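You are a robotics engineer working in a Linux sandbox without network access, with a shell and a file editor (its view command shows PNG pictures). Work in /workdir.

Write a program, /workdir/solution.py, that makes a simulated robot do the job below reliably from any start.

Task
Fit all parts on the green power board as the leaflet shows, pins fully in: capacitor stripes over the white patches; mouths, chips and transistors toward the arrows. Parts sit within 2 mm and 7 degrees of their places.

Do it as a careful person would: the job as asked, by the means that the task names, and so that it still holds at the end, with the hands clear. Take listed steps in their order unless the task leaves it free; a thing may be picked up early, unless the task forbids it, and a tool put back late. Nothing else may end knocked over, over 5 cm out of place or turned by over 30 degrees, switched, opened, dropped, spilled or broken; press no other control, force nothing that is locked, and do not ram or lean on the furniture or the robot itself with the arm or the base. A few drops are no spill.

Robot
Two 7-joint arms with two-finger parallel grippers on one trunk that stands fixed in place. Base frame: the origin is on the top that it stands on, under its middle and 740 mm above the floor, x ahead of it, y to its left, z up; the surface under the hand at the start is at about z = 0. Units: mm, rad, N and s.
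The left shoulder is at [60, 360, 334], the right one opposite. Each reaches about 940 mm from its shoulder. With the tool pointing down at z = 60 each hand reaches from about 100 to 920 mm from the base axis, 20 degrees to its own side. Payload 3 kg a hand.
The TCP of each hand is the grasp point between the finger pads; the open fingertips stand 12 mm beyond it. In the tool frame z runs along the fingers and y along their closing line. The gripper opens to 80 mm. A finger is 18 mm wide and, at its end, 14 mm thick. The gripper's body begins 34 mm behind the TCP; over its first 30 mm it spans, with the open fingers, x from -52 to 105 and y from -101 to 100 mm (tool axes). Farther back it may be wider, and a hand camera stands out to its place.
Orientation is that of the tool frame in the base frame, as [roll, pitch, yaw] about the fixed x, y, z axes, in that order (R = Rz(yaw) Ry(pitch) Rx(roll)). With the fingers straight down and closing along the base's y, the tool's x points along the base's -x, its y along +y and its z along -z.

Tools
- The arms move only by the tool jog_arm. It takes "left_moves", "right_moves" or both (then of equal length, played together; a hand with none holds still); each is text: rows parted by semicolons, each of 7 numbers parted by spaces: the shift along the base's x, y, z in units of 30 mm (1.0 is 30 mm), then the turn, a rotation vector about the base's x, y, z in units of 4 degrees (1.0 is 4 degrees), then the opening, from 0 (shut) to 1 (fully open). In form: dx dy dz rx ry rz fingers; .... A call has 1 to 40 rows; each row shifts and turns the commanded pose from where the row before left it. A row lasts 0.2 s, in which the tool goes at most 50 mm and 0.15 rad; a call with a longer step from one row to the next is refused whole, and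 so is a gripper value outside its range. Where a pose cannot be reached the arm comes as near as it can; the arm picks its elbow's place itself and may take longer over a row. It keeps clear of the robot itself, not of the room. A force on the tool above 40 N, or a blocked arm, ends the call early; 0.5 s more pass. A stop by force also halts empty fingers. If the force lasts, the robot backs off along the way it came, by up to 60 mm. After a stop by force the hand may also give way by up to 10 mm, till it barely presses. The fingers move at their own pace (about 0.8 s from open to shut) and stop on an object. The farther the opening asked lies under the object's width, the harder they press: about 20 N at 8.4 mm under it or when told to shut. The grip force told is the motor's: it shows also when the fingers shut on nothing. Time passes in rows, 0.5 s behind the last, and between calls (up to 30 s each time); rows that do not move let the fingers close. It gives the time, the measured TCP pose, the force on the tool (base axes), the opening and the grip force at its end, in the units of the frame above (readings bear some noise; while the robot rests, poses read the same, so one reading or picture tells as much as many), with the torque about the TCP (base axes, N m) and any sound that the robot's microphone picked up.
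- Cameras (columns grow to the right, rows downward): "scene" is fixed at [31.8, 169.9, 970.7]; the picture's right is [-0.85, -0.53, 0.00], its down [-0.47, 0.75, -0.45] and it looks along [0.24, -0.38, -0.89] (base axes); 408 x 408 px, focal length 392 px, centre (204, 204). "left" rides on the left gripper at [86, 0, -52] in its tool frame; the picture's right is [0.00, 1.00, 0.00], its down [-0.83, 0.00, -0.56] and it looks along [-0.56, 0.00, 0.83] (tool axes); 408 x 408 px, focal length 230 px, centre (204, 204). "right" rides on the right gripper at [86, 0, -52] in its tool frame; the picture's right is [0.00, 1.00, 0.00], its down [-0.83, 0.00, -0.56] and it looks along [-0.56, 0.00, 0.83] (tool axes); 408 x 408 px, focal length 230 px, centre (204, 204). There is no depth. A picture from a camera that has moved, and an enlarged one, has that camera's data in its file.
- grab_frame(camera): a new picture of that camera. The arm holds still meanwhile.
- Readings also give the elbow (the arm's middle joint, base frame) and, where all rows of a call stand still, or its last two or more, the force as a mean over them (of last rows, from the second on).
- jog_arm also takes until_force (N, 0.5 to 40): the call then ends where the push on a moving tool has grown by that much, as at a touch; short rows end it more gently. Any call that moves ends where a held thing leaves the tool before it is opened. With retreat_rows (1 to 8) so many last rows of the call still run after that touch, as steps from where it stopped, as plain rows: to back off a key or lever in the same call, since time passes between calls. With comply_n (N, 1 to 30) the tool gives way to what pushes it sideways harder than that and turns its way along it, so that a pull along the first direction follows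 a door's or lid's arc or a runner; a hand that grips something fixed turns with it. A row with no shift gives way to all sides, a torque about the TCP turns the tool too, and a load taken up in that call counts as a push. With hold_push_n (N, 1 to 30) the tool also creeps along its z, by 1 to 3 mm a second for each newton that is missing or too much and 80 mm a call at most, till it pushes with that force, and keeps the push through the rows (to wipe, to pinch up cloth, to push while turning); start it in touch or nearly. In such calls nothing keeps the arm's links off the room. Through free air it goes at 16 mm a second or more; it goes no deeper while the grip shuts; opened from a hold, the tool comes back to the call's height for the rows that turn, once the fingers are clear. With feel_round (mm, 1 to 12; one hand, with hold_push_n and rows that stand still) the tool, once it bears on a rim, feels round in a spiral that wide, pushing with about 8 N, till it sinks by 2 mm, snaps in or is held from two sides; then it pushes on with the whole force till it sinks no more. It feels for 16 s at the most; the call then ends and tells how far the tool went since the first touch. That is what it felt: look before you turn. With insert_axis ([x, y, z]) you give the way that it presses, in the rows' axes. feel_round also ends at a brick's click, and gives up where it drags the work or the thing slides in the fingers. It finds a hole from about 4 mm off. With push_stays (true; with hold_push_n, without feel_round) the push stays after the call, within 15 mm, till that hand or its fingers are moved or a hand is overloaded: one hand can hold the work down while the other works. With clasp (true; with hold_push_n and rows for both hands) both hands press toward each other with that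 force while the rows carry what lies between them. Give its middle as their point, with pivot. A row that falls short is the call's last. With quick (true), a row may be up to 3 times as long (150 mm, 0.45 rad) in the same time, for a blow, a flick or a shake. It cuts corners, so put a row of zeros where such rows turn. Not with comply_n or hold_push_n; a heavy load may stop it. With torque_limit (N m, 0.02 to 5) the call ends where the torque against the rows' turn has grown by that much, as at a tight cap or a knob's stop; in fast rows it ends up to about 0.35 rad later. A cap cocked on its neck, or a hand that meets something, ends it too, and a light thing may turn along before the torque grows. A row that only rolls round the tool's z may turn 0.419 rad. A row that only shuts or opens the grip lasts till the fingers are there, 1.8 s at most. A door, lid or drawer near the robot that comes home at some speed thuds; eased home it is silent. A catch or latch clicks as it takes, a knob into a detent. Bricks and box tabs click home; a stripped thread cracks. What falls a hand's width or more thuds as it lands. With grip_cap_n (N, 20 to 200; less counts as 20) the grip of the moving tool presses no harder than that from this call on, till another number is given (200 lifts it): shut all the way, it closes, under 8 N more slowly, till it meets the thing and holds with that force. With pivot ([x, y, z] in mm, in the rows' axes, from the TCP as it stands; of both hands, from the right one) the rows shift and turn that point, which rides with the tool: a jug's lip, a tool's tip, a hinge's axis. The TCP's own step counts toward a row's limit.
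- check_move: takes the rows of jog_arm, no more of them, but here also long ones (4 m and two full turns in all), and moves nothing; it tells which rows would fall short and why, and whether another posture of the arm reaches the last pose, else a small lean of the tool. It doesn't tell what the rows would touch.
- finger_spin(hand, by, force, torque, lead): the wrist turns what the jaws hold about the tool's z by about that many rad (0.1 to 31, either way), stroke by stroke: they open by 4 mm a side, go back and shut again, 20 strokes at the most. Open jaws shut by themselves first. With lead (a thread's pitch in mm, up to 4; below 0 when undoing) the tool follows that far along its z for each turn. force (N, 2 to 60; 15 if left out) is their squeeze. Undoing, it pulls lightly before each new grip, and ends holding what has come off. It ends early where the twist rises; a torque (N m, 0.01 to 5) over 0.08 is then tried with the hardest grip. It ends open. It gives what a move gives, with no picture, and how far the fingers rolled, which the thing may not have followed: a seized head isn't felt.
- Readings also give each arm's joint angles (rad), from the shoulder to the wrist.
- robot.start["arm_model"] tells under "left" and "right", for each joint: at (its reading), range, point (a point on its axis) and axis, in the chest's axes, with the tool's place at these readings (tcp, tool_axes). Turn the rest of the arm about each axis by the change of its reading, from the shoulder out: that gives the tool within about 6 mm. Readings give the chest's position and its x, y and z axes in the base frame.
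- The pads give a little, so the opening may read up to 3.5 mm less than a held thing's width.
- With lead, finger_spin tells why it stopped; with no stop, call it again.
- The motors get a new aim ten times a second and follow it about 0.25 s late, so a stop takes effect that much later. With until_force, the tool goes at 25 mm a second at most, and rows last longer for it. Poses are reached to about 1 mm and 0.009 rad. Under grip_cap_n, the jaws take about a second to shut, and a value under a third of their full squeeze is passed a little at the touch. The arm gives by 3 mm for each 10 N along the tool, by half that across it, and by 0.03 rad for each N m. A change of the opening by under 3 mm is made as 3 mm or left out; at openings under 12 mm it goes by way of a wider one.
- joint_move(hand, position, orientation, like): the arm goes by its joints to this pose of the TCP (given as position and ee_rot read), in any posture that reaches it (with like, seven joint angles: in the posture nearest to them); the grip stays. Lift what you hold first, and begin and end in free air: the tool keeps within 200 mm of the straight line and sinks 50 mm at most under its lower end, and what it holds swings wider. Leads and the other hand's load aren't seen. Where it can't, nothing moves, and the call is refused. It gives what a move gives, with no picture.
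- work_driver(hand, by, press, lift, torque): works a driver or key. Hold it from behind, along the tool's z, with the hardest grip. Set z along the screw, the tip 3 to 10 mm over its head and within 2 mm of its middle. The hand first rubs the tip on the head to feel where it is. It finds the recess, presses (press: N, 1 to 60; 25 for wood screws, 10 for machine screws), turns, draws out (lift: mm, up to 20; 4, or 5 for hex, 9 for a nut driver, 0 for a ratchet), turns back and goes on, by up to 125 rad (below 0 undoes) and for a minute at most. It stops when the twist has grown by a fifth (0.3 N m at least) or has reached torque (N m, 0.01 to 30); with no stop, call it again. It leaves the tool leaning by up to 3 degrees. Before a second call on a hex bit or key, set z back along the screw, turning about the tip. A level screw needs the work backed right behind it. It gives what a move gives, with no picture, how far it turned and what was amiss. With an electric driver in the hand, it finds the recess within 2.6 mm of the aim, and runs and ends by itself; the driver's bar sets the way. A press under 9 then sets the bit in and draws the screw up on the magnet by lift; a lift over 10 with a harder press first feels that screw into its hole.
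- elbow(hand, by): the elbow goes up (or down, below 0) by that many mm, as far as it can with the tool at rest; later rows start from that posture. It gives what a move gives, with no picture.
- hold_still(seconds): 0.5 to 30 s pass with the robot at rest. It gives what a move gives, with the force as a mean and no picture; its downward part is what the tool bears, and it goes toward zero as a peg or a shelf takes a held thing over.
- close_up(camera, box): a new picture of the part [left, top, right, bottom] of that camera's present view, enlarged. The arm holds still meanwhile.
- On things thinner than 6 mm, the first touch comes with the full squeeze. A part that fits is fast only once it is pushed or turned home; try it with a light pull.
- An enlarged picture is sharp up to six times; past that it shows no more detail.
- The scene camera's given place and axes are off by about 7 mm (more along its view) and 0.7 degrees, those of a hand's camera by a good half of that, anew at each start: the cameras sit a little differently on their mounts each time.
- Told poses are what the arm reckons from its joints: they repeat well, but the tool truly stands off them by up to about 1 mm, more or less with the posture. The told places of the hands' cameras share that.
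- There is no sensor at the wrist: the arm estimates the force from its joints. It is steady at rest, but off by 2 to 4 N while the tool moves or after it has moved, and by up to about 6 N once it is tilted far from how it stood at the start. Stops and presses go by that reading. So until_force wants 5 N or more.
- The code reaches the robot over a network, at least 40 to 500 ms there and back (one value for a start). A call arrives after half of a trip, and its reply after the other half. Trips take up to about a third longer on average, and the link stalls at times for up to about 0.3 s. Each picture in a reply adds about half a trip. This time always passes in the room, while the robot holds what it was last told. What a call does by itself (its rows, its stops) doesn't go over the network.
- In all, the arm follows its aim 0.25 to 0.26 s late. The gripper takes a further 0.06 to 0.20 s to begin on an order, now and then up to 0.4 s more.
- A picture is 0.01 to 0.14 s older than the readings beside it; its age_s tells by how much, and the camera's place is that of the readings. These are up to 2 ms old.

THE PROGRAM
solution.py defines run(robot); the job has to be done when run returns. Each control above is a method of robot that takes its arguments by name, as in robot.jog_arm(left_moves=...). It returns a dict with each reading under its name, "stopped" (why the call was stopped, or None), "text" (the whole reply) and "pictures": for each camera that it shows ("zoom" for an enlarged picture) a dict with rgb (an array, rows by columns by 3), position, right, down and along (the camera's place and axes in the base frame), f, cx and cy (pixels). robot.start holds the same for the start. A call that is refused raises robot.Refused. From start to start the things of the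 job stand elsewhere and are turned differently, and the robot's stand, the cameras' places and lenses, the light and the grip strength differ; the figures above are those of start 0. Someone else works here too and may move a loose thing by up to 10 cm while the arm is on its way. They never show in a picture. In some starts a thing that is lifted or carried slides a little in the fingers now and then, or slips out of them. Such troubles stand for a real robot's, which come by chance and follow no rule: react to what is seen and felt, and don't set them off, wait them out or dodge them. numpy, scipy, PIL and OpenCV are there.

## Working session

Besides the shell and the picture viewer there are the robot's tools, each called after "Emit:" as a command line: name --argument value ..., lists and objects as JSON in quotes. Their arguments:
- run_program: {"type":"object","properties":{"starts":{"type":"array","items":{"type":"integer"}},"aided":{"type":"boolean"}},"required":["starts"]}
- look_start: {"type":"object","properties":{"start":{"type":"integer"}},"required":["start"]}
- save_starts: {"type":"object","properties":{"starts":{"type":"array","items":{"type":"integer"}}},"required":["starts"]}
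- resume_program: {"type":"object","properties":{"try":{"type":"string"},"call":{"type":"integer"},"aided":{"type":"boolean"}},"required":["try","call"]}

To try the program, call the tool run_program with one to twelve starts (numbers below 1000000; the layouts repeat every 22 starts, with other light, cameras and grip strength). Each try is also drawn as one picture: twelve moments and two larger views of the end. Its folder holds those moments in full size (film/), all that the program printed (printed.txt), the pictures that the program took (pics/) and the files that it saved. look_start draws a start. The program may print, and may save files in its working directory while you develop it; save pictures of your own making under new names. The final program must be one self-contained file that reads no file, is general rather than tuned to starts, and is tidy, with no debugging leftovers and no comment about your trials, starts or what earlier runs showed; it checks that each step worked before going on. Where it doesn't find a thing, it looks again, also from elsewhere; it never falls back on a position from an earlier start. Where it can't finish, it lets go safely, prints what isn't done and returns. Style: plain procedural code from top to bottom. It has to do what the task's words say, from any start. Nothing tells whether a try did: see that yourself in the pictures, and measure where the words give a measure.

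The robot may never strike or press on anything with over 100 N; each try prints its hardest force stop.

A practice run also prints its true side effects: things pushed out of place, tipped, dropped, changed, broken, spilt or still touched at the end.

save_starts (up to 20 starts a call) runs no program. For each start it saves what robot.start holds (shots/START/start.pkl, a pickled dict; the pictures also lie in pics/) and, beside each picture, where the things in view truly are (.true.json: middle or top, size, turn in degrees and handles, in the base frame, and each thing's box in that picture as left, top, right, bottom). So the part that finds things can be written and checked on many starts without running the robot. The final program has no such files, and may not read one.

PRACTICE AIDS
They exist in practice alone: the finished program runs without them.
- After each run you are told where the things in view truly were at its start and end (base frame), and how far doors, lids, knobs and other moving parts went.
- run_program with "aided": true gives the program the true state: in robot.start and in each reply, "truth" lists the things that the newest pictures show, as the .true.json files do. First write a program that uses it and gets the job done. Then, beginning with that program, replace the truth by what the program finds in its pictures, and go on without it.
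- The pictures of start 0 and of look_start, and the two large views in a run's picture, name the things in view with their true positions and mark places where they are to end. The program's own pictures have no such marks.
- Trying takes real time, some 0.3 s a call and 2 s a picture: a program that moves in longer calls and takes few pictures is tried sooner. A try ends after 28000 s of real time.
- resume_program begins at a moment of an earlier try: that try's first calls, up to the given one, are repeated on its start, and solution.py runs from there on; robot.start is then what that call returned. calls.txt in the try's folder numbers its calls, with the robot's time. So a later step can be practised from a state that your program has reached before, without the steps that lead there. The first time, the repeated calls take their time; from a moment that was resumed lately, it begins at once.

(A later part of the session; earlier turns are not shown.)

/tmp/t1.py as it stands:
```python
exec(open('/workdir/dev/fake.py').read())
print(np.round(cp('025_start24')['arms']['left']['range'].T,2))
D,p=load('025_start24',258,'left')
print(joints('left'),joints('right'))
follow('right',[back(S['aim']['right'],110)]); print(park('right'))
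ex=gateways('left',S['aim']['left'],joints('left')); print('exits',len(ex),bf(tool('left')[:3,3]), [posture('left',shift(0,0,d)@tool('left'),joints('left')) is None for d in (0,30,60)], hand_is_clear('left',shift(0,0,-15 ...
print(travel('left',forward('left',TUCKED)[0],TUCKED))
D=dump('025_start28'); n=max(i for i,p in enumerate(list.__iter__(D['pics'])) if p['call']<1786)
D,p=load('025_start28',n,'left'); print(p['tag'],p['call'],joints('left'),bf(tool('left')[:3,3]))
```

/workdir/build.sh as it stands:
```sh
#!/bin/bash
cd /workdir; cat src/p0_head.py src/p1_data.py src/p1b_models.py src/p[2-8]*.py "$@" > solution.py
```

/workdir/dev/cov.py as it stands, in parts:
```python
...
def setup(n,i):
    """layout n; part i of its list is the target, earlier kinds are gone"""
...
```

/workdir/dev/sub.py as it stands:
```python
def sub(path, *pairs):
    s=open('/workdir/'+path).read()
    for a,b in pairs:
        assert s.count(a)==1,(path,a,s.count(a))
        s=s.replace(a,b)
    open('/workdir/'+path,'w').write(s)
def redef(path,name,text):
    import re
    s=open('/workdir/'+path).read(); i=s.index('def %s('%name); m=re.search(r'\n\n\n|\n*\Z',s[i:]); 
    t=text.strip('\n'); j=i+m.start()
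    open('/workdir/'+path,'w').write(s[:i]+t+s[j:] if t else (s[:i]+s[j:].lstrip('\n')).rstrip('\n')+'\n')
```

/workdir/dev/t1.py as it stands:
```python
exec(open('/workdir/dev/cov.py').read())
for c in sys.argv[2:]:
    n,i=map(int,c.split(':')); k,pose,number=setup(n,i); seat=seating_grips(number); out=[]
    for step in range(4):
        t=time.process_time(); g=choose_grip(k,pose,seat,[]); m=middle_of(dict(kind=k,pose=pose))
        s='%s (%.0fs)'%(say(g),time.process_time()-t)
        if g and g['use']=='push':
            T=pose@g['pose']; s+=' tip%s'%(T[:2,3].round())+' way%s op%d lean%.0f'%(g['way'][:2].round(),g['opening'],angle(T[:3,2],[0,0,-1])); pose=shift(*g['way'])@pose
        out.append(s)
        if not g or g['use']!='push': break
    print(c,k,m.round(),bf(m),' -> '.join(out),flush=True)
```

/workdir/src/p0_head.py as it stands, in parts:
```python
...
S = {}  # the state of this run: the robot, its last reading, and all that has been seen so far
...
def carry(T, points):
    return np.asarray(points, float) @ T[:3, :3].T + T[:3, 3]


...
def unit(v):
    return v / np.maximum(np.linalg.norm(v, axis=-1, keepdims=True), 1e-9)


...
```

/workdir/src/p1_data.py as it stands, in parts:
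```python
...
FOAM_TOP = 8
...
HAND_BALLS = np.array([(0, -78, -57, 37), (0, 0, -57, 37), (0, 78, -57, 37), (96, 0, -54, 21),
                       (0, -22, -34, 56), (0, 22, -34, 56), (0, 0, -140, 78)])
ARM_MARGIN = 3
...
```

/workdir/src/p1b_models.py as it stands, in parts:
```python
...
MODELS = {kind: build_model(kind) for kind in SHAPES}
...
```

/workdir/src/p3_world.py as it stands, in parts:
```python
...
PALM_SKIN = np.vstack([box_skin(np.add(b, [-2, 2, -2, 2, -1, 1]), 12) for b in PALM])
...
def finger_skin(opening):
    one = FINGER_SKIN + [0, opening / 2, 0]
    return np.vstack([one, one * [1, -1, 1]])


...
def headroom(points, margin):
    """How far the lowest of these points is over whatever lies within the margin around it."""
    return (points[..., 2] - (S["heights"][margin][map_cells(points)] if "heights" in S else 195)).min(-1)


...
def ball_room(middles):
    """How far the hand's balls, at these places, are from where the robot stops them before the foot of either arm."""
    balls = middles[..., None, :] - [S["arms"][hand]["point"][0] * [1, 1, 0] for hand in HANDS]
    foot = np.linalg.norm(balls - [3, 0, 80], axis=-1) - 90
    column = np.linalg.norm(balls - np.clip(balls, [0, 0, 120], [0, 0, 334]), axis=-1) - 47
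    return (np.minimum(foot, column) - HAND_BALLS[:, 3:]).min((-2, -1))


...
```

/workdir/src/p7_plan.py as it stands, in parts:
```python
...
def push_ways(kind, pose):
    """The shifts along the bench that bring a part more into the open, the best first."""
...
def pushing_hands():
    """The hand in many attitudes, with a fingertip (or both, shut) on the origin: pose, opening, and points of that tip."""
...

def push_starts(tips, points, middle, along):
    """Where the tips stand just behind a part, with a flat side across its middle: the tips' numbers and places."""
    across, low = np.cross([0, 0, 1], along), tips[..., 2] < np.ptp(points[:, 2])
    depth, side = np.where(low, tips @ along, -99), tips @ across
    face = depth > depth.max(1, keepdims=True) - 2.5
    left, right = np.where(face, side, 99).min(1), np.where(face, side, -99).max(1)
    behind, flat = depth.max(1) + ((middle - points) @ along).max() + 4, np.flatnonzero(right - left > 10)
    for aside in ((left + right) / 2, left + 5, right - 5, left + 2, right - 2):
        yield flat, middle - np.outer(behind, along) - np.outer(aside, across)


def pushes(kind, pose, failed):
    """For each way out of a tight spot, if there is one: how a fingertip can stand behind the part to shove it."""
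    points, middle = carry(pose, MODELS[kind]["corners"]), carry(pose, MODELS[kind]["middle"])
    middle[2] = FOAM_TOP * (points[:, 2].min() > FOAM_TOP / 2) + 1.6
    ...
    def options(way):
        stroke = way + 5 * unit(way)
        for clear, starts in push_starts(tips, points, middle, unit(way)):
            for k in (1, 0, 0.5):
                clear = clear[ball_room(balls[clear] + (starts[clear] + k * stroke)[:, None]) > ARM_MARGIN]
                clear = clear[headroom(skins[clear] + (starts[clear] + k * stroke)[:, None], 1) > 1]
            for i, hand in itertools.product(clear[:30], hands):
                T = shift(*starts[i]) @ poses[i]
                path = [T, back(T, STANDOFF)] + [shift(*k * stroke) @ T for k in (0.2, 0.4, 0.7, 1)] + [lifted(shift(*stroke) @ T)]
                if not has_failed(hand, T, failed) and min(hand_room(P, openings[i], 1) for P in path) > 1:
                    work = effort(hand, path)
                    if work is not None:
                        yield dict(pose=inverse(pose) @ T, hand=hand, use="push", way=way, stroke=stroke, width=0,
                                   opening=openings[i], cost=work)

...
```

```bash
cd /workdir; export OMP_NUM_THREADS=1; cat > dev/t7.py <<'E'
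exec(open('/workdir/dev/cov.py').read())
for c in sys.argv[2:]:
    n,i=map(int,c.split(':')); kind,pose,number=setup(n,i); R=S['board'][:3,:3].T
    points, middle = carry(pose, MODELS[kind]["corners"]), carry(pose, MODELS[kind]["middle"])
    print(c,kind,middle.round(),'ways',[tuple(w[:2].round().astype(int).tolist()) for w in push_ways(kind,pose)][:30])
    middle[2] = FOAM_TOP * (points[:, 2].min() > FOAM_TOP / 2) + 1.6
    poses, openings, tips = map(np.array, zip(*pushing_hands()))
    skins = np.array([carry(T, np.vstack([finger_skin(opening)[::7], PALM_SKIN[::9]])) for T, opening in zip(poses, openings)])
    balls = np.array([carry(T, HAND_BALLS[:, :3]) for T in poses])
    for way in push_ways(kind,pose)[:40:3]:
        stroke=way+5*unit(way); o=[]
        for clear,starts in push_starts(tips,points,middle,unit(way)):
            a=[len(clear)]
            for k in (1,0,0.5):
                clear = clear[ball_room(balls[clear] + (starts[clear] + k * stroke)[:, None]) > ARM_MARGIN]; a.append(len(clear))
                clear = clear[headroom(skins[clear] + (starts[clear] + k * stroke)[:, None], 1) > 1]; a.append(len(clear))
            o.append(a)
        print('  ',way[:2].round(),o[0],o[3],o[4])
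E
python3 dev/t7.py x 0:12 19:4 9:11 14:16 10:1; grep -n "FOOT" src/p0_head.py src/p1_data.py
```

```text
0:12 control card [ 121. -458.    4.] ways [(42, -42), (30, -52), (16, -58), (52, -30), (-22, -82), (0, -85), (22, -82), (43, -74), (60, -60), (-43, -74), (0, -60), (74, -43), (82, -22), (58, -16), (-16, -58), (85, 0), (20, -35), (28, -28), (10, -39), (60, 0), (35, -20), (-30, -52), (0, -40), (-60, -60), (82, 22), (39, -10), (-10, -39), (13, -22), (18, -18), (6, -24)]
   [ 42. -42.] [364, 76, 62, 0, 0, 0, 0] [364, 76, 61, 0, 0, 0, 0] [364, 79, 68, 0, 0, 0, 0]
   [ 52. -30.] [364, 68, 50, 0, 0, 0, 0] [364, 64, 45, 0, 0, 0, 0] [364, 77, 61, 0, 0, 0, 0]
   [ 22. -82.] [364, 110, 99, 0, 0, 0, 0] [364, 110, 99, 0, 0, 0, 0] [364, 109, 98, 0, 0, 0, 0]
   [-43. -74.] [364, 79, 69, 0, 0, 0, 0] [364, 96, 84, 0, 0, 0, 0] [364, 67, 58, 0, 0, 0, 0]
   [ 82. -22.] [364, 102, 67, 0, 0, 0, 0] [364, 94, 49, 0, 0, 0, 0] [364, 111, 78, 0, 0, 0, 0]
   [85.  0.] [364, 79, 25, 0, 0, 0, 0] [364, 67, 19, 0, 0, 0, 0] [364, 97, 36, 0, 0, 0, 0]
   [ 10. -39.] [364, 27, 16, 0, 0, 0, 0] [364, 29, 17, 0, 0, 0, 0] [364, 24, 16, 0, 0, 0, 0]
   [-30. -52.] [364, 26, 22, 0, 0, 0, 0] [364, 36, 30, 0, 0, 0, 0] [364, 19, 17, 0, 0, 0, 0]
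   [82. 22.] [364, 43, 4, 0, 0, 0, 0] [364, 30, 1, 0, 0, 0, 0] [364, 56, 3, 0, 0, 0, 0]
   [ 13. -22.] [364, 8, 6, 0, 0, 0, 0] [364, 8, 7, 0, 0, 0, 0] [364, 8, 7, 0, 0, 0, 0]
   [ 22. -13.] [364, 7, 6, 0, 0, 0, 0] [364, 3, 2, 0, 0, 0, 0] [364, 9, 8, 0, 0, 0, 0]
   [-20. -35.] [364, 12, 10, 0, 0, 0, 0] [364, 14, 12, 0, 0, 0, 0] [364, 9, 7, 0, 0, 0, 0]
   [24. -6.] [364, 6, 4, 0, 0, 0, 0] [364, 4, 2, 0, 0, 0, 0] [364, 8, 6, 0, 0, 0, 0]
   [25.  0.] [364, 3, 2, 0, 0, 0, 0] [364, 1, 0, 0, 0, 0, 0] [364, 7, 6, 0, 0, 0, 0]
19:4 orange terminal [  81. -460.    7.] ways [(-43, -74), (-22, -82), (0, -85), (22, -82), (16, -58), (60, -60), (0, -60), (-60, -60), (30, -52), (-16, -58), (43, -74), (42, -42), (-30, -52), (52, -30), (0, -40), (10, -39), (-74, -43), (-42, -42), (20, -35), (74, -43), (-10, -39), (28, -28), (58, -16), (35, -20), (-20, -35), (39, -10), (-52, -30), (6, -24), (13, -22), (18, -18)]
   [-43. -74.] [424, 127, 105, 0, 0, 0, 0] [424, 133, 102, 0, 0, 0, 0] [424, 119, 98, 0, 0, 0, 0]
   [ 22. -82.] [424, 143, 116, 0, 0, 0, 0] [424, 140, 107, 0, 0, 0, 0] [424, 145, 117, 0, 0, 0, 0]
   [ -0. -60.] [424, 78, 64, 0, 0, 0, 0] [424, 85, 66, 0, 0, 0, 0] [424, 75, 66, 0, 0, 0, 0]
   [-16. -58.] [424, 73, 64, 0, 0, 0, 0] [424, 84, 74, 0, 0, 0, 0] [424, 65, 55, 0, 0, 0, 0]
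   [-30. -52.] [424, 62, 53, 0, 0, 0, 0] [424, 73, 62, 0, 0, 0, 0] [424, 47, 39, 0, 0, 0, 0]
   [ 10. -39.] [424, 19, 16, 0, 0, 0, 0] [424, 18, 15, 0, 0, 0, 0] [424, 23, 17, 0, 0, 0, 0]
   [ 20. -35.] [424, 20, 18, 0, 0, 0, 0] [424, 17, 16, 0, 0, 0, 0] [424, 28, 24, 0, 0, 0, 0]
   [ 28. -28.] [424, 18, 15, 0, 0, 0, 0] [424, 12, 11, 0, 0, 0, 0] [424, 29, 23, 0, 0, 0, 0]
   [-20. -35.] [424, 21, 19, 0, 0, 0, 0] [424, 25, 22, 0, 0, 0, 0] [424, 13, 12, 0, 0, 0, 0]
   [  6. -24.] [424, 0, 0, 0, 0, 0, 0] [424, 0, 0, 0, 0, 0, 0] [424, 0, 0, 0, 0, 0, 0]
   [ -0. -25.] [424, 0, 0, 0, 0, 0, 0] [424, 0, 0, 0, 0, 0, 0] [424, 0, 0, 0, 0, 0, 0]
   [ 22. -13.] [424, 1, 0, 0, 0, 0, 0] [424, 0, 0, 0, 0, 0, 0] [424, 6, 5, 0, 0, 0, 0]
   [40.  0.] [424, 0, 0, 0, 0, 0, 0] [424, 0, 0, 0, 0, 0, 0] [424, 10, 7, 0, 0, 0, 0]
   [58. 16.] [424, 0, 0, 0, 0, 0, 0] [424, 0, 0, 0, 0, 0, 0] [424, 8, 3, 0, 0, 0, 0]
9:11 small capacitor [511. 498.   8.] ways [(-52, -30), (-18, -18), (-35, -20), (-22, -13), (-24, -6), (0, 85), (-28, -28), (-18, 18), (-22, 12), (-25, 0), (-24, 6), (-82, -22), (-39, -10), (-20, 35), (-28, 28), (-13, -22), (-42, 42), (-40, 0), (-35, 20), (-39, 10), (-12, 22), (-30, 52), (-20, -35), (-22, 82), (-10, -39), (-74, 42), (-6, -24), (-16, 58), (-10, 39), (-82, 22)]
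   [-52. -30.] [516, 516, 61, 61, 0, 0, 0] [516, 516, 61, 61, 0, 0, 0] [516, 516, 48, 48, 0, 0, 0]
   [-22. -13.] [516, 516, 8, 8, 0, 0, 0] [516, 516, 3, 3, 0, 0, 0] [516, 516, 19, 19, 0, 0, 0]
   [-28. -28.] [516, 516, 33, 33, 0, 0, 0] [516, 516, 16, 16, 0, 0, 0] [516, 516, 31, 31, 0, 0, 0]
   [-25.   0.] [516, 516, 32, 32, 0, 0, 0] [516, 516, 44, 44, 0, 0, 0] [516, 516, 33, 33, 0, 0, 0]
   [-39. -10.] [516, 516, 43, 43, 0, 0, 0] [516, 516, 45, 45, 0, 0, 0] [516, 516, 39, 39, 0, 0, 0]
   [-13. -22.] [516, 516, 18, 18, 0, 0, 0] [516, 516, 11, 11, 0, 0, 0] [516, 516, 39, 39, 3, 3, 1]
   [-35.  20.] [516, 516, 36, 36, 0, 0, 0] [516, 516, 47, 47, 0, 0, 0] [516, 516, 30, 30, 0, 0, 0]
   [-30.  52.] [516, 516, 33, 33, 0, 0, 0] [516, 516, 40, 40, 0, 0, 0] [516, 516, 35, 35, 0, 0, 0]
   [-10. -39.] [516, 516, 39, 39, 8, 8, 5] [516, 516, 27, 27, 0, 0, 0] [516, 516, 43, 43, 18, 18, 17]
   [-16.  58.] [516, 516, 38, 38, 3, 3, 0] [516, 516, 34, 34, 6, 6, 2] [516, 516, 23, 23, 0, 0, 0]
   [-85.   0.] [516, 516, 0, 0, 0, 0, 0] [516, 516, 0, 0, 0, 0, 0] [516, 516, 0, 0, 0, 0, 0]
   [-60.  60.] [516, 516, 69, 69, 0, 0, 0] [516, 516, 23, 23, 0, 0, 0] [516, 516, 66, 66, 0, 0, 0]
   [ -0. -25.] [516, 516, 30, 30, 17, 17, 13] [516, 516, 15, 15, 4, 4, 4] [516, 516, 33, 33, 15, 15, 15]
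   [ -0. -60.] [516, 516, 43, 43, 10, 10, 8] [516, 516, 24, 24, 2, 2, 2] [516, 516, 49, 49, 13, 13, 8]
14:16 large capacitor [ 518. -585.   12.] ways [(-16, 58), (-10, 39), (-6, 24), (-12, 22), (-18, 18), (-13, -22), (-18, -18)]
   [-16.  58.] [680, 680, 97, 97, 0, 0, 0] [680, 680, 105, 105, 4, 4, 4] [680, 680, 88, 88, 0, 0, 0]
   [-12.  22.] [680, 680, 3, 3, 0, 0, 0] [680, 680, 33, 33, 0, 0, 0] [680, 680, 2, 2, 0, 0, 0]
   [-18. -18.] [680, 680, 22, 22, 3, 3, 3] [680, 680, 1, 1, 0, 0, 0] [680, 680, 31, 31, 3, 3, 2]
10:1 film capacitor [ 155. -228.    5.] ways [(-42, 42), (-60, 60), (-74, 42), (-52, 30), (-35, 20), (-28, 28), (-30, 52), (-22, 12), (-39, 10), (-18, 18), (-42, 74), (-12, 22), (-20, 35), (-58, 16), (-24, 6), (-82, 22), (-25, 0), (-40, 0), (-24, -6), (-60, 0), (-39, -10), (0, 85), (60, 60), (-6, 24), (60, -60), (-16, 58), (43, 74), (-22, 82), (43, -74), (0, 25)]
   [-42.  42.] [422, 157, 106, 55, 0, 0, 0] [422, 129, 90, 42, 0, 0, 0] [422, 183, 105, 58, 0, 0, 0]
   [-52.  30.] [422, 116, 79, 67, 0, 0, 0] [422, 96, 61, 47, 0, 0, 0] [422, 132, 87, 70, 0, 0, 0]
   [-30.  52.] [422, 213, 127, 36, 0, 0, 0] [422, 179, 112, 24, 0, 0, 0] [422, 233, 69, 17, 0, 0, 0]
   [-18.  18.] [422, 114, 19, 13, 0, 0, 0] [422, 95, 20, 13, 0, 0, 0] [422, 135, 17, 13, 0, 0, 0]
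   [-20.  35.] [422, 152, 65, 30, 0, 0, 0] [422, 129, 74, 23, 0, 0, 0] [422, 180, 43, 19, 0, 0, 0]
   [-82.  22.] [422, 86, 57, 55, 0, 0, 0] [422, 69, 51, 47, 0, 0, 0] [422, 104, 66, 62, 0, 0, 0]
   [-24.  -6.] [422, 150, 13, 13, 0, 0, 0] [422, 140, 2, 2, 0, 0, 0] [422, 169, 25, 25, 0, 0, 0]
   [ 0. 85.] [422, 306, 87, 16, 2, 2, 1] [422, 291, 135, 18, 5, 5, 4] [422, 323, 33, 7, 0, 0, 0]
   [ 60. -60.] [422, 115, 12, 11, 9, 9, 0] [422, 136, 16, 14, 8, 8, 0] [422, 96, 9, 9, 8, 8, 0]
   [-22.  82.] [422, 301, 180, 31, 0, 0, 0] [422, 278, 203, 36, 6, 6, 5] [422, 312, 138, 25, 0, 0, 0]
   [22. 82.] [422, 299, 0, 0, 0, 0, 0] [422, 287, 4, 4, 2, 2, 0] [422, 309, 0, 0, 0, 0, 0]
   [58. 16.] [422, 239, 0, 0, 0, 0, 0] [422, 257, 0, 0, 0, 0, 0] [422, 219, 0, 0, 0, 0, 0]
   [ 74. -43.] [422, 185, 26, 12, 9, 9, 0] [422, 207, 31, 13, 11, 11, 0] [422, 165, 19, 10, 7, 6, 0]
   [52. 30.] [422, 214, 0, 0, 0, 0, 0] [422, 225, 0, 0, 0, 0, 0] [422, 195, 0, 0, 0, 0, 0]
src/p1_data.py:51:FOOT = [([(25, 69), (7, 93), (-8, 96), (-115, 76), (-155, 55)], 22), ([(0, 72), (-150, 50)], 120)]
```

```bash
cd /workdir; export OMP_NUM_THREADS=1; cat > /tmp/e.py <<'E'
exec(open('/workdir/dev/sub.py').read())
redef('src/p7_plan.py','push_starts','''def push_starts(tips, points, middle, along):
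    """Where the tips can stand just behind a part, at best with a flat side across its middle: numbers, places, cost."""
    across, low = np.cross([0, 0, 1], along), tips[..., 2] < np.ptp(points[:, 2])
    depth, side = np.where(low, tips @ along, -99), tips @ across
    face = depth > depth.max(1, keepdims=True) - 2.5
    left, right = np.where(face, side, 99).min(1), np.where(face, side, -99).max(1)
    behind, flat = depth.max(1) + ((middle - points) @ along).max() + 4, np.flatnonzero(right - left > 10)
    choices = [(flat, aside, 0) for aside in ((left + right) / 2, left + 5, right - 5, left + 2, right - 2)]
    for off in (0, 4, 8, 12):
        if off < np.ptp(points @ across) / 2:
            choices += [(np.arange(len(tips)), aside, 2 + off / 2) for aside in (left - off, right + off)]
    for numbers, aside, cost in choices:
        yield numbers, middle - np.outer(behind, along) - np.outer(aside, across), cost
''')
sub('src/p7_plan.py',('for clear, starts in push_starts','for clear, starts, cost in push_starts'),('opening=openings[i], cost=work)','opening=openings[i], cost=cost + work)'))
E
python3 /tmp/e.py; ./build.sh; cat dev/load.py | head -20; (python3 dev/t1.py x 0:12 19:4 9:11 11:4 &  python3 dev/t1.py x 14:16 10:1 14:12 1:9; wait)
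```

```text
import glob as _g,time
exec(open('/workdir/dev/o.py').read())
for _f in sorted(_g.glob('/workdir/src/p*.py')): exec(compile(open(_f).read(),_f,'exec'))
SILK=np.ones(3); S['bins aside']=[0,0]
NAMES={'blue relay':'relay','yellow film capacitor':'film capacitor','large transformer':'transformer','red control card':'control card'}
def V(p): return mark_bench(dict(p,gap=p["gaps"][p["hand"]],rgb=p["rgb"].astype(np.float32),blinds=p.get("blinds",[(S["board"],CARRIER)])))
def world(D):
    S.update(D['S']); S['fitted']=[]; S['seen']=[]; map_furniture(); [note_bench(V(p)) for p in D['pics'] if p['tag']=='survey']; map_heights()
def overlay(fit,view,size=300,rad=32,draw=True,gam=.75):
    m=MODELS[fit['kind']]; view=shifted(view,fit['wobble']); c=carry(fit['pose'],m['middle']); px=project(view,c); s=size/2/(view['f']*rad/np.linalg.norm(c-view['camera'][:3,3]))
    A=np.array([[s,0,size/2-s*px[0]],[0,s,size/2-s*px[1]]]); im=cv2.warpAffine(view['rgb'],A,(size,size),flags=cv2.INTER_CUBIC); im=(255*(np.clip(im,0,255)/255)**gam).astype(np.uint8)
    if draw:
      for me,col in ((measure_edges,(0,255,255)),(measure_pins,(255,0,255))):
        r=me(m,fit['pose'],view,.6)
        for p,e,o in zip(project(view,r[:,:3])@A[:,:2].T+A[:,2],r[:,7],r[:,6]):
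            cv2.circle(im,(int(p[0]*16),int(p[1]*16)),12,col if e>.25 and abs(o)<.4 else (255,60,0),-1,cv2.LINE_AA,4)
      cv2.putText(im,'%.0f c%.2f e%.2f p%.2f'%(fit['score'],fit['colours'],fit['edges'],fit['pins']),(2,12),0,.42,(255,255,255))
    return im
def desc(f):
    T=f['pose']; return '%-16s %s tilt %.0f sc %.0f c%.2f e%.2f p%.2f'%(f['kind'],carry(T,MODELS[f['kind']]['middle']-[0,0,2.2]).round(1),angle(T[:3,2],[0,0,1]),f['score'],f['colours'],f['edges'],f['pins'])
0:12 control card [  61. -518.    4.] [ 181. -259.    4.] r push c9.6 (10s) tip[ 126. -480.] way[-60. -60.] op80 lean46 -> r moveR c7.2 (1s)
14:16 large capacitor [ 506. -606.   12.] [369. 186.  12.] r push c2.4 (6s) tip[ 490. -554.] way[-13. -22.] op80 lean33 -> r move c5.0 (1s)
19:4 orange terminal [  21. -520.    7.] [ 334. -249.    7.] r push c7.4 (8s) tip[  78. -495.] way[-60. -60.] op80 lean46 -> r move c7.0 (0s)
10:1 film capacitor [ 155. -143.    5.] [ -94. -165.    5.] l push c4.2 (9s) tip[ 187. -262.] way[ 0. 85.] op80 lean18 -> l hand over c1.8 (1s)
14:12 control card [ 178. -442.    4.] [ 206. -142.    4.] r push c9.0 (10s) tip[ 137. -466.] way[58. 16.] op80 lean53 -> r moveR c7.6 (1s)
9:11 small capacitor [495. 440.   8.] [-378.  174.    8.] l push c8.4 (22s) tip[477. 492.] way[-16. -58.] op80 lean33 -> l moveR c4.4 (2s)
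11:4 orange terminal [ 198. -351.    7.] [ 114. -122.    7.] None (4s)
1:9 small capacitor [572. 232.   8.] [-268.  252.    8.] l push c8.3 (17s) tip[492. 274.] way[  6. -24.] op80 lean22 -> l moveR c4.3 (2s)
```

```bash
cd /workdir; cat dev/full.py; cat dev/dbg.py; cat dev/l.py
```

```text
TRUST_TRUTH=False
_wrap('check_board',(),True); _wrap('strike_off',(0,))
_run=run
def run(robot):
    import glob
    try:
        if robot.start['t']>1:
            restore(robot,glob.glob('/workdir/runs/%s/cp%d.pkl'%RESUME)[0])
            for n in NUMBERS or missing():
                if n not in S['fitted']: fit_part(n)
            if not NUMBERS: check_board()
            clear_hands()
        else: _run(robot)
    except Cap: log('CAP'); print('cap')
    except Exception: log(_tb.format_exc()); print(_tb.format_exc()[-500:])
    checkpoint(); log('END',missing(),dict(_CNT)); print('missing',missing(),'cpu',round(_t.process_time()))
NUMBERS=[]

import time as _t, pickle as _pk, collections as _co, traceback as _tb, re as _re, zlib as _z
np.set_printoptions(precision=2,suppress=True,linewidth=160)
_T=_co.defaultdict(lambda:[0,0.]); _LOG=open('log.txt','w'); _PF=open('pics.pkl','wb'); _EF=open('ev.pkl','wb'); _D=[0]; _NP=[0]; _CNT=_co.Counter()
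_NAMES={'blue relay':'relay','yellow film capacitor':'film capacitor','large transformer':'transformer','red control card':'control card'}
def log(*a): print('%4d %4.0f'%(S.get('calls',0),S['reading']['t']),' '*_D[0],*a,file=_LOG,flush=True)
_command=command
class Cap(BaseException): pass
_T0=_t.time(); CAP=85*60
def command(name,**k):
    if _t.time()-_T0>CAP: raise Cap()
    t=_t.time(); held=dict(S['held'])
    try: r=_command(name,**k); S['calls']=S.get('calls',0)+1
    except S['robot'].Refused as e:
        log('REFUSED',name,k.get('hand'),np.round(k.get('position',0)),str(e)[:70]); raise
    finally: _T[name][0]+=1; _T[name][1]+=_t.time()-t
    if r.get('truth') is not None: S['truth']=r['truth']
    if r.get('stopped') and 'as much as was asked' not in r['stopped']:
        log('STOP',name,S.get('tag'),r['stopped'][:110],tool('left')[:3,3].round(),tool('right')[:3,3].round()); _CNT['STOP']+=1
    if held!=S['held']: log('LOST',S.get('tag'),held,S['lost at'][0].round()); _CNT['LOST']+=1
    m=_re.search(r'[^.\n]*(thud|sound|click|crack)[^.\n]*',r.get('text',''))
    if m: log('SOUND',m.group(0)[:120]); _CNT['SOUND']+=1
    return r
_photograph=photograph
def photograph(hand,target,radius):
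    v=_photograph(hand,target,radius); v['n']=_NP[0]; _NP[0]+=1
    d={k:x for k,x in v.items() if k not in('bare','pads')}
    _pk.dump(dict(d,rgb=cv2.imencode('.png',v['rgb'].round().astype(np.uint8))[1],truth=S.get('truth'),target=np.array(target),tag=S.get('tag'),call=S['calls'],joints={h:joints(h) for h in HANDS},tools={h:tool(h) for h in HANDS},gaps={h:gap(h) for h in HANDS},fitted=list(S['fitted'])),_PF); _PF.flush(); return v
def _slim(x):
    if isinstance(x,dict): return {k:_slim(v) for k,v in x.items() if k not in('rgb','bare','pads')}
    if isinstance(x,(list,tuple)): return [_slim(v) for v in x[:6]]
    return x
def _true(kind,p):
    c=[(np.linalg.norm(np.array(x['centre'])[:2]-p[:2]),i) for i,x in enumerate(S.get('truth') or []) if _NAMES.get(x['name'],x['name'])==kind and 'centre' in x]
    return (min(c)[0],S['truth'][min(c)[1]]) if c else (None,None)
def _say(x):
    if isinstance(x,dict) and 'score' in x:
        return '<%s %s t%.0f s%.0f c%.2f e%.2f p%.2f>'%(x['kind'][:7],' '.join('%.0f'%v for v in middle_of(x)),angle(x['pose'][:3,2],[0,0,1]),x['score'],x['colours'],x['edges'],x.get('pins',0))
    if isinstance(x,dict) and 'width' in x: return '{%s %s w%.0f%s c%.1f %s sl%.0f cl%.0f}'%(x.get('hand')[0],x.get('use','B')+'R'*bool(x.get('rough')),x['width'],'+%.0f'%(x['opening']-x['width']) if 'opening' in x else '',x['cost'],' '.join('%.1f'%v for v in x['pose'][:3,3]),angle(x['pose'][:3,2],[0,0,-1]),np.degrees(np.arctan2(-x['pose'][0,1],x['pose'][1,1])))
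    if isinstance(x,dict) and 'camera' in x: return 'pic%d'%x['n']
    if isinstance(x,np.ndarray): return '('+' '.join('%.0f'%v for v in (x[:3,3] if x.shape==(4,4) else x.ravel()))+')'
    if isinstance(x,(list,tuple)): return '['+' '.join(_say(v) for v in x[:3])+']' if len(x)<5 and not(x and isinstance(x[0],dict) and 'score' in x[0]) else '[%d %s]'%(len(x),_say(x[0]))
    return str(x)
def _wrap(name,args=(),tag=False,only=None,extra=None):
    f=globals()[name]
    def g(*a,**k):
        old=S.get('tag'); t=_t.process_time(); c=S.get('calls',0); n=_NP[0]
        if tag: S['tag']=name
        _D[0]+=1
        try: r=f(*a,**k)
        finally: _D[0]-=1; S['tag']=old
        if only is None or only(r):
            _CNT[name]+=1
            log(name,*[_say(a[i]) for i in args],'->',_say(r),extra(a,r) if extra else '','p%d-%d'%(n,_NP[0]-1) if _NP[0]>n else '','cpu%.0f'%(_t.process_time()-t) if _t.process_time()-t>8 else '')
            _pk.dump((name,_slim(a),_slim(r),c,S.get('calls',0),list(S['fitted']),n,_NP[0]),_EF); _EF.flush()
        return r
    globals()[name]=g
def _vs(f):
    d,x=_true(f['kind'],middle_of(f))
    return '' if d is None else 'T:d%.0f dz%.0f t%d'%(d,carry(f['pose'],MODELS[f['kind']]['middle']-[0,0,2.2])[2]-x['centre'][2],x.get('tilt',-1))
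_gaps=lambda a,r:'g%.1f/%.1f N%.0f'%(gap('left'),gap('right'),max(S['reading'][h+'_grip_force'] for h in HANDS))
_wrap('examine',(0,),True,extra=lambda a,r:_vs(r[0][0]) if r else _vs(a[0]))
_wrap('look_again',(),True,extra=lambda a,r:_vs(r or a[1][0]))
for _n,_a in (('take_hold',()),('pry',()),('hand_over',()),('inspect',())): _wrap(_n,_a,True,extra=_gaps)
_wrap('foam_follows',(),True,extra=lambda a,r:'F%s'%np.round(S['reading'][a[0]+'_wrist_force']).astype(int)); _wrap('foam_shift')
for _n,_a in (('survey',()),('scan',(0,)),('scan_board',()),('push',(1,)),('shift_bin',(0,1)),('put_down',()),('set_in',(2,)),('sight_place',()),('peck',()),('calibrate',(0,)),('has_slipped',())): _wrap(_n,_a,True)
for _n,_a in (('make_room',(0,)),('measure_held',(2,)),('own_fit',()),('seating_grips',(0,)),('sits',(0,1))): _wrap(_n,_a)
_wrap('choose_grip',(),only=lambda r:_D[0]<2 and S.get('tag')!='put_down')
for _n,_a in (('travel',(0,1)),('meet',(0,)),('meeting',()),('rest_spot',()),('seatable',()),('look',(0,)),('park',(0,)),('convincing',())): _wrap(_n,_a,only=lambda r,_n=_n:(r is None or r is False or r is np.False_) and _n!='convincing')
_follow=follow
def follow(hand,poses,step=42.,**o):
    r=_follow(hand,poses,step,**o)
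    if S.get('tag') in('push','pry','shift_bin') or not r: log('follow',hand[0],r,'M%.2f'%np.linalg.norm(S['reading'][hand+'_moment']),o.get('until_force',''),'off',difference(poses[-1],tool(hand))[:3].round(1),'F',S['reading'][hand+'_wrist_force'],'' if r or S['reading']['stopped'] else ' '.join(_re.findall(r'[^.\n]*(?:short|would meet|reach)[^.\n]*',S['reading']['text']))[58:150])
    return r
def _verdict(n):
    kind=PLACES[n][0]; P=S['board']@place_pose(n); d,x=_true(kind,P[:3,3])
    if d is None or d>20: return None,'?'
    m=180 if kind in EITHER_WAY else 360; e=(x['yaw']-np.degrees(np.arctan2(P[1,0],P[0,0]))+m/2)%m-m/2
    return d<3 and abs(e)<7 and x['tilt']<5 and x['foot_top_z'][0]<19.5,'d%.1f y%.0f t%d z%d'%(d,e,x['tilt'],x['foot_top_z'][0])
_confirm=confirm
def confirm(n,hand=None):
    S['tag']='confirm'; r=_confirm(n,hand); S['tag']=None; ok,text=_verdict(n); log('CONFIRM',n,r,'truth',ok,text)
    if ok is not None and ok!=r: _CNT['wrong verdict %d'%n]+=1
    return r if not TRUST_TRUTH or not S.get('truth') else (r or ok is not False) if ok is not False or r else False
def checkpoint():
    keep={k:v for k,v in S.items() if k not in('robot','reading','heights','furniture','truth')}
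    open('cp%d.pkl'%S['calls'],'wb').write(_z.compress(_pk.dumps(keep),1))
_locate=locate
def locate(kind):
    checkpoint(); log('--- locate',kind); return _locate(kind)
_fit_part=fit_part
def fit_part(n):
    t=S['reading']['t']; c=_CNT.copy(); log('=====',n,PLACES[n][0]); r=_fit_part(n); d=_CNT-c
    log('RESULT',n,r,'%.0fs'%(S['reading']['t']-t),' '.join('%s%d'%(k,d[k]) for k,lim in(('examine',1),('pry',0),('push',0),('shift_bin',0),('make_room',0),('put_down',0),('inspect',1),('peck',1),('survey',0),('LOST',0),('STOP',0),('travel',0)) if d[k]>lim)); return r
def restore(robot,path):
    S.update(_pk.loads(_z.decompress(open(path,'rb').read()))); S.update(robot=robot,reading=robot.start); f,c=S['foam'],S['clutter']
    map_furniture(S['leaflet'],5); S.update(foam=f,clutter=c); map_heights()
TRUST_TRUTH=True
_safely=safely
def safely(step,*a):
    def g(*a):
        try: return step(*a)
        except Exception: log('EXC',_tb.format_exc()); _CNT['EXC']+=1; raise
    return _safely(g,*a)
import sys,re,glob
# l.py run:part[:from:count] ...
for a in sys.argv[1:]:
    run,part,*r=a.split(':'); lo=int(r[0]) if r else 0; cnt=int(r[1]) if len(r)>1 else 30
    L=open(glob.glob('/workdir/runs/%s/log.txt'%(run if '_' in run else sorted(glob.glob('/workdir/runs/*_start'+run))[-1].split('/')[-1]))[0]).read().split('\n'); on=False; out=[]
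    for l in L:
        if '===== ' in l: on=l.split('===== ')[1].split()[0]==part
        if not on or re.search(r'--- locate|own_fit|seating_grips|  meet |follow . True|SOUND|scan|LOST|has_slipped -> False|sight_place ->|foam_shift|inspect -> \{',l): continue
        if 'follow' in l and 'foam' not in l and ('joint 7' in l or l.rstrip().endswith(']')): continue
        l=re.sub(r'^\s*(\d+)\s+\d+',r'\1',l); l=re.sub(r' +',' ',l)
        l=re.sub(r'examine <[^>]*> -> \[\[4 ','EX ',l); l=re.sub(r'\] pic\d+\]','',l); l=re.sub(r'(p\d+)-\d+',r'\1',l); l=re.sub(r'<[a-z ]+ (?=[-\d])','<',l)
        for x,y in (('choose_grip ->','G'),('look_again ->','LA'),('take_hold ->','TH'),('measure_held','MH'),('put_down -> None','PD'),('the commanded pose is now the measured one',''),('-> ',''),('stopped',''),('the held thing left the tool','LOST'),('False','F'),('True','T'),('hand over','HO'),('examine','EX'),('-0.0','0'),('0.0','0'),('pic','')): l=l.replace(x,y)
        l=re.sub(r'(\{\S+ \S+ \S+ c[\d.]+) [-\d.]+ [-\d.]+ ([-\d]+)\.?\d*',r'\1 z\2',l)
        l=l.strip()[:120]
        if out and re.sub(r'^\d+','',out[-1])==re.sub(r'^\d+','',l): continue
        out.append(l)
    print('##',a,len(out)); print(' | '.join(out[lo:lo+cnt]))
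```

```bash
cd /workdir; ./build.sh dev/dbg.py dev/full.py; python3 -c "import ast;ast.parse(open('solution.py').read())"; df -h /workdir | tail -1
```

```text
/dev/vda        252G  6.2G   75G   8% /
```

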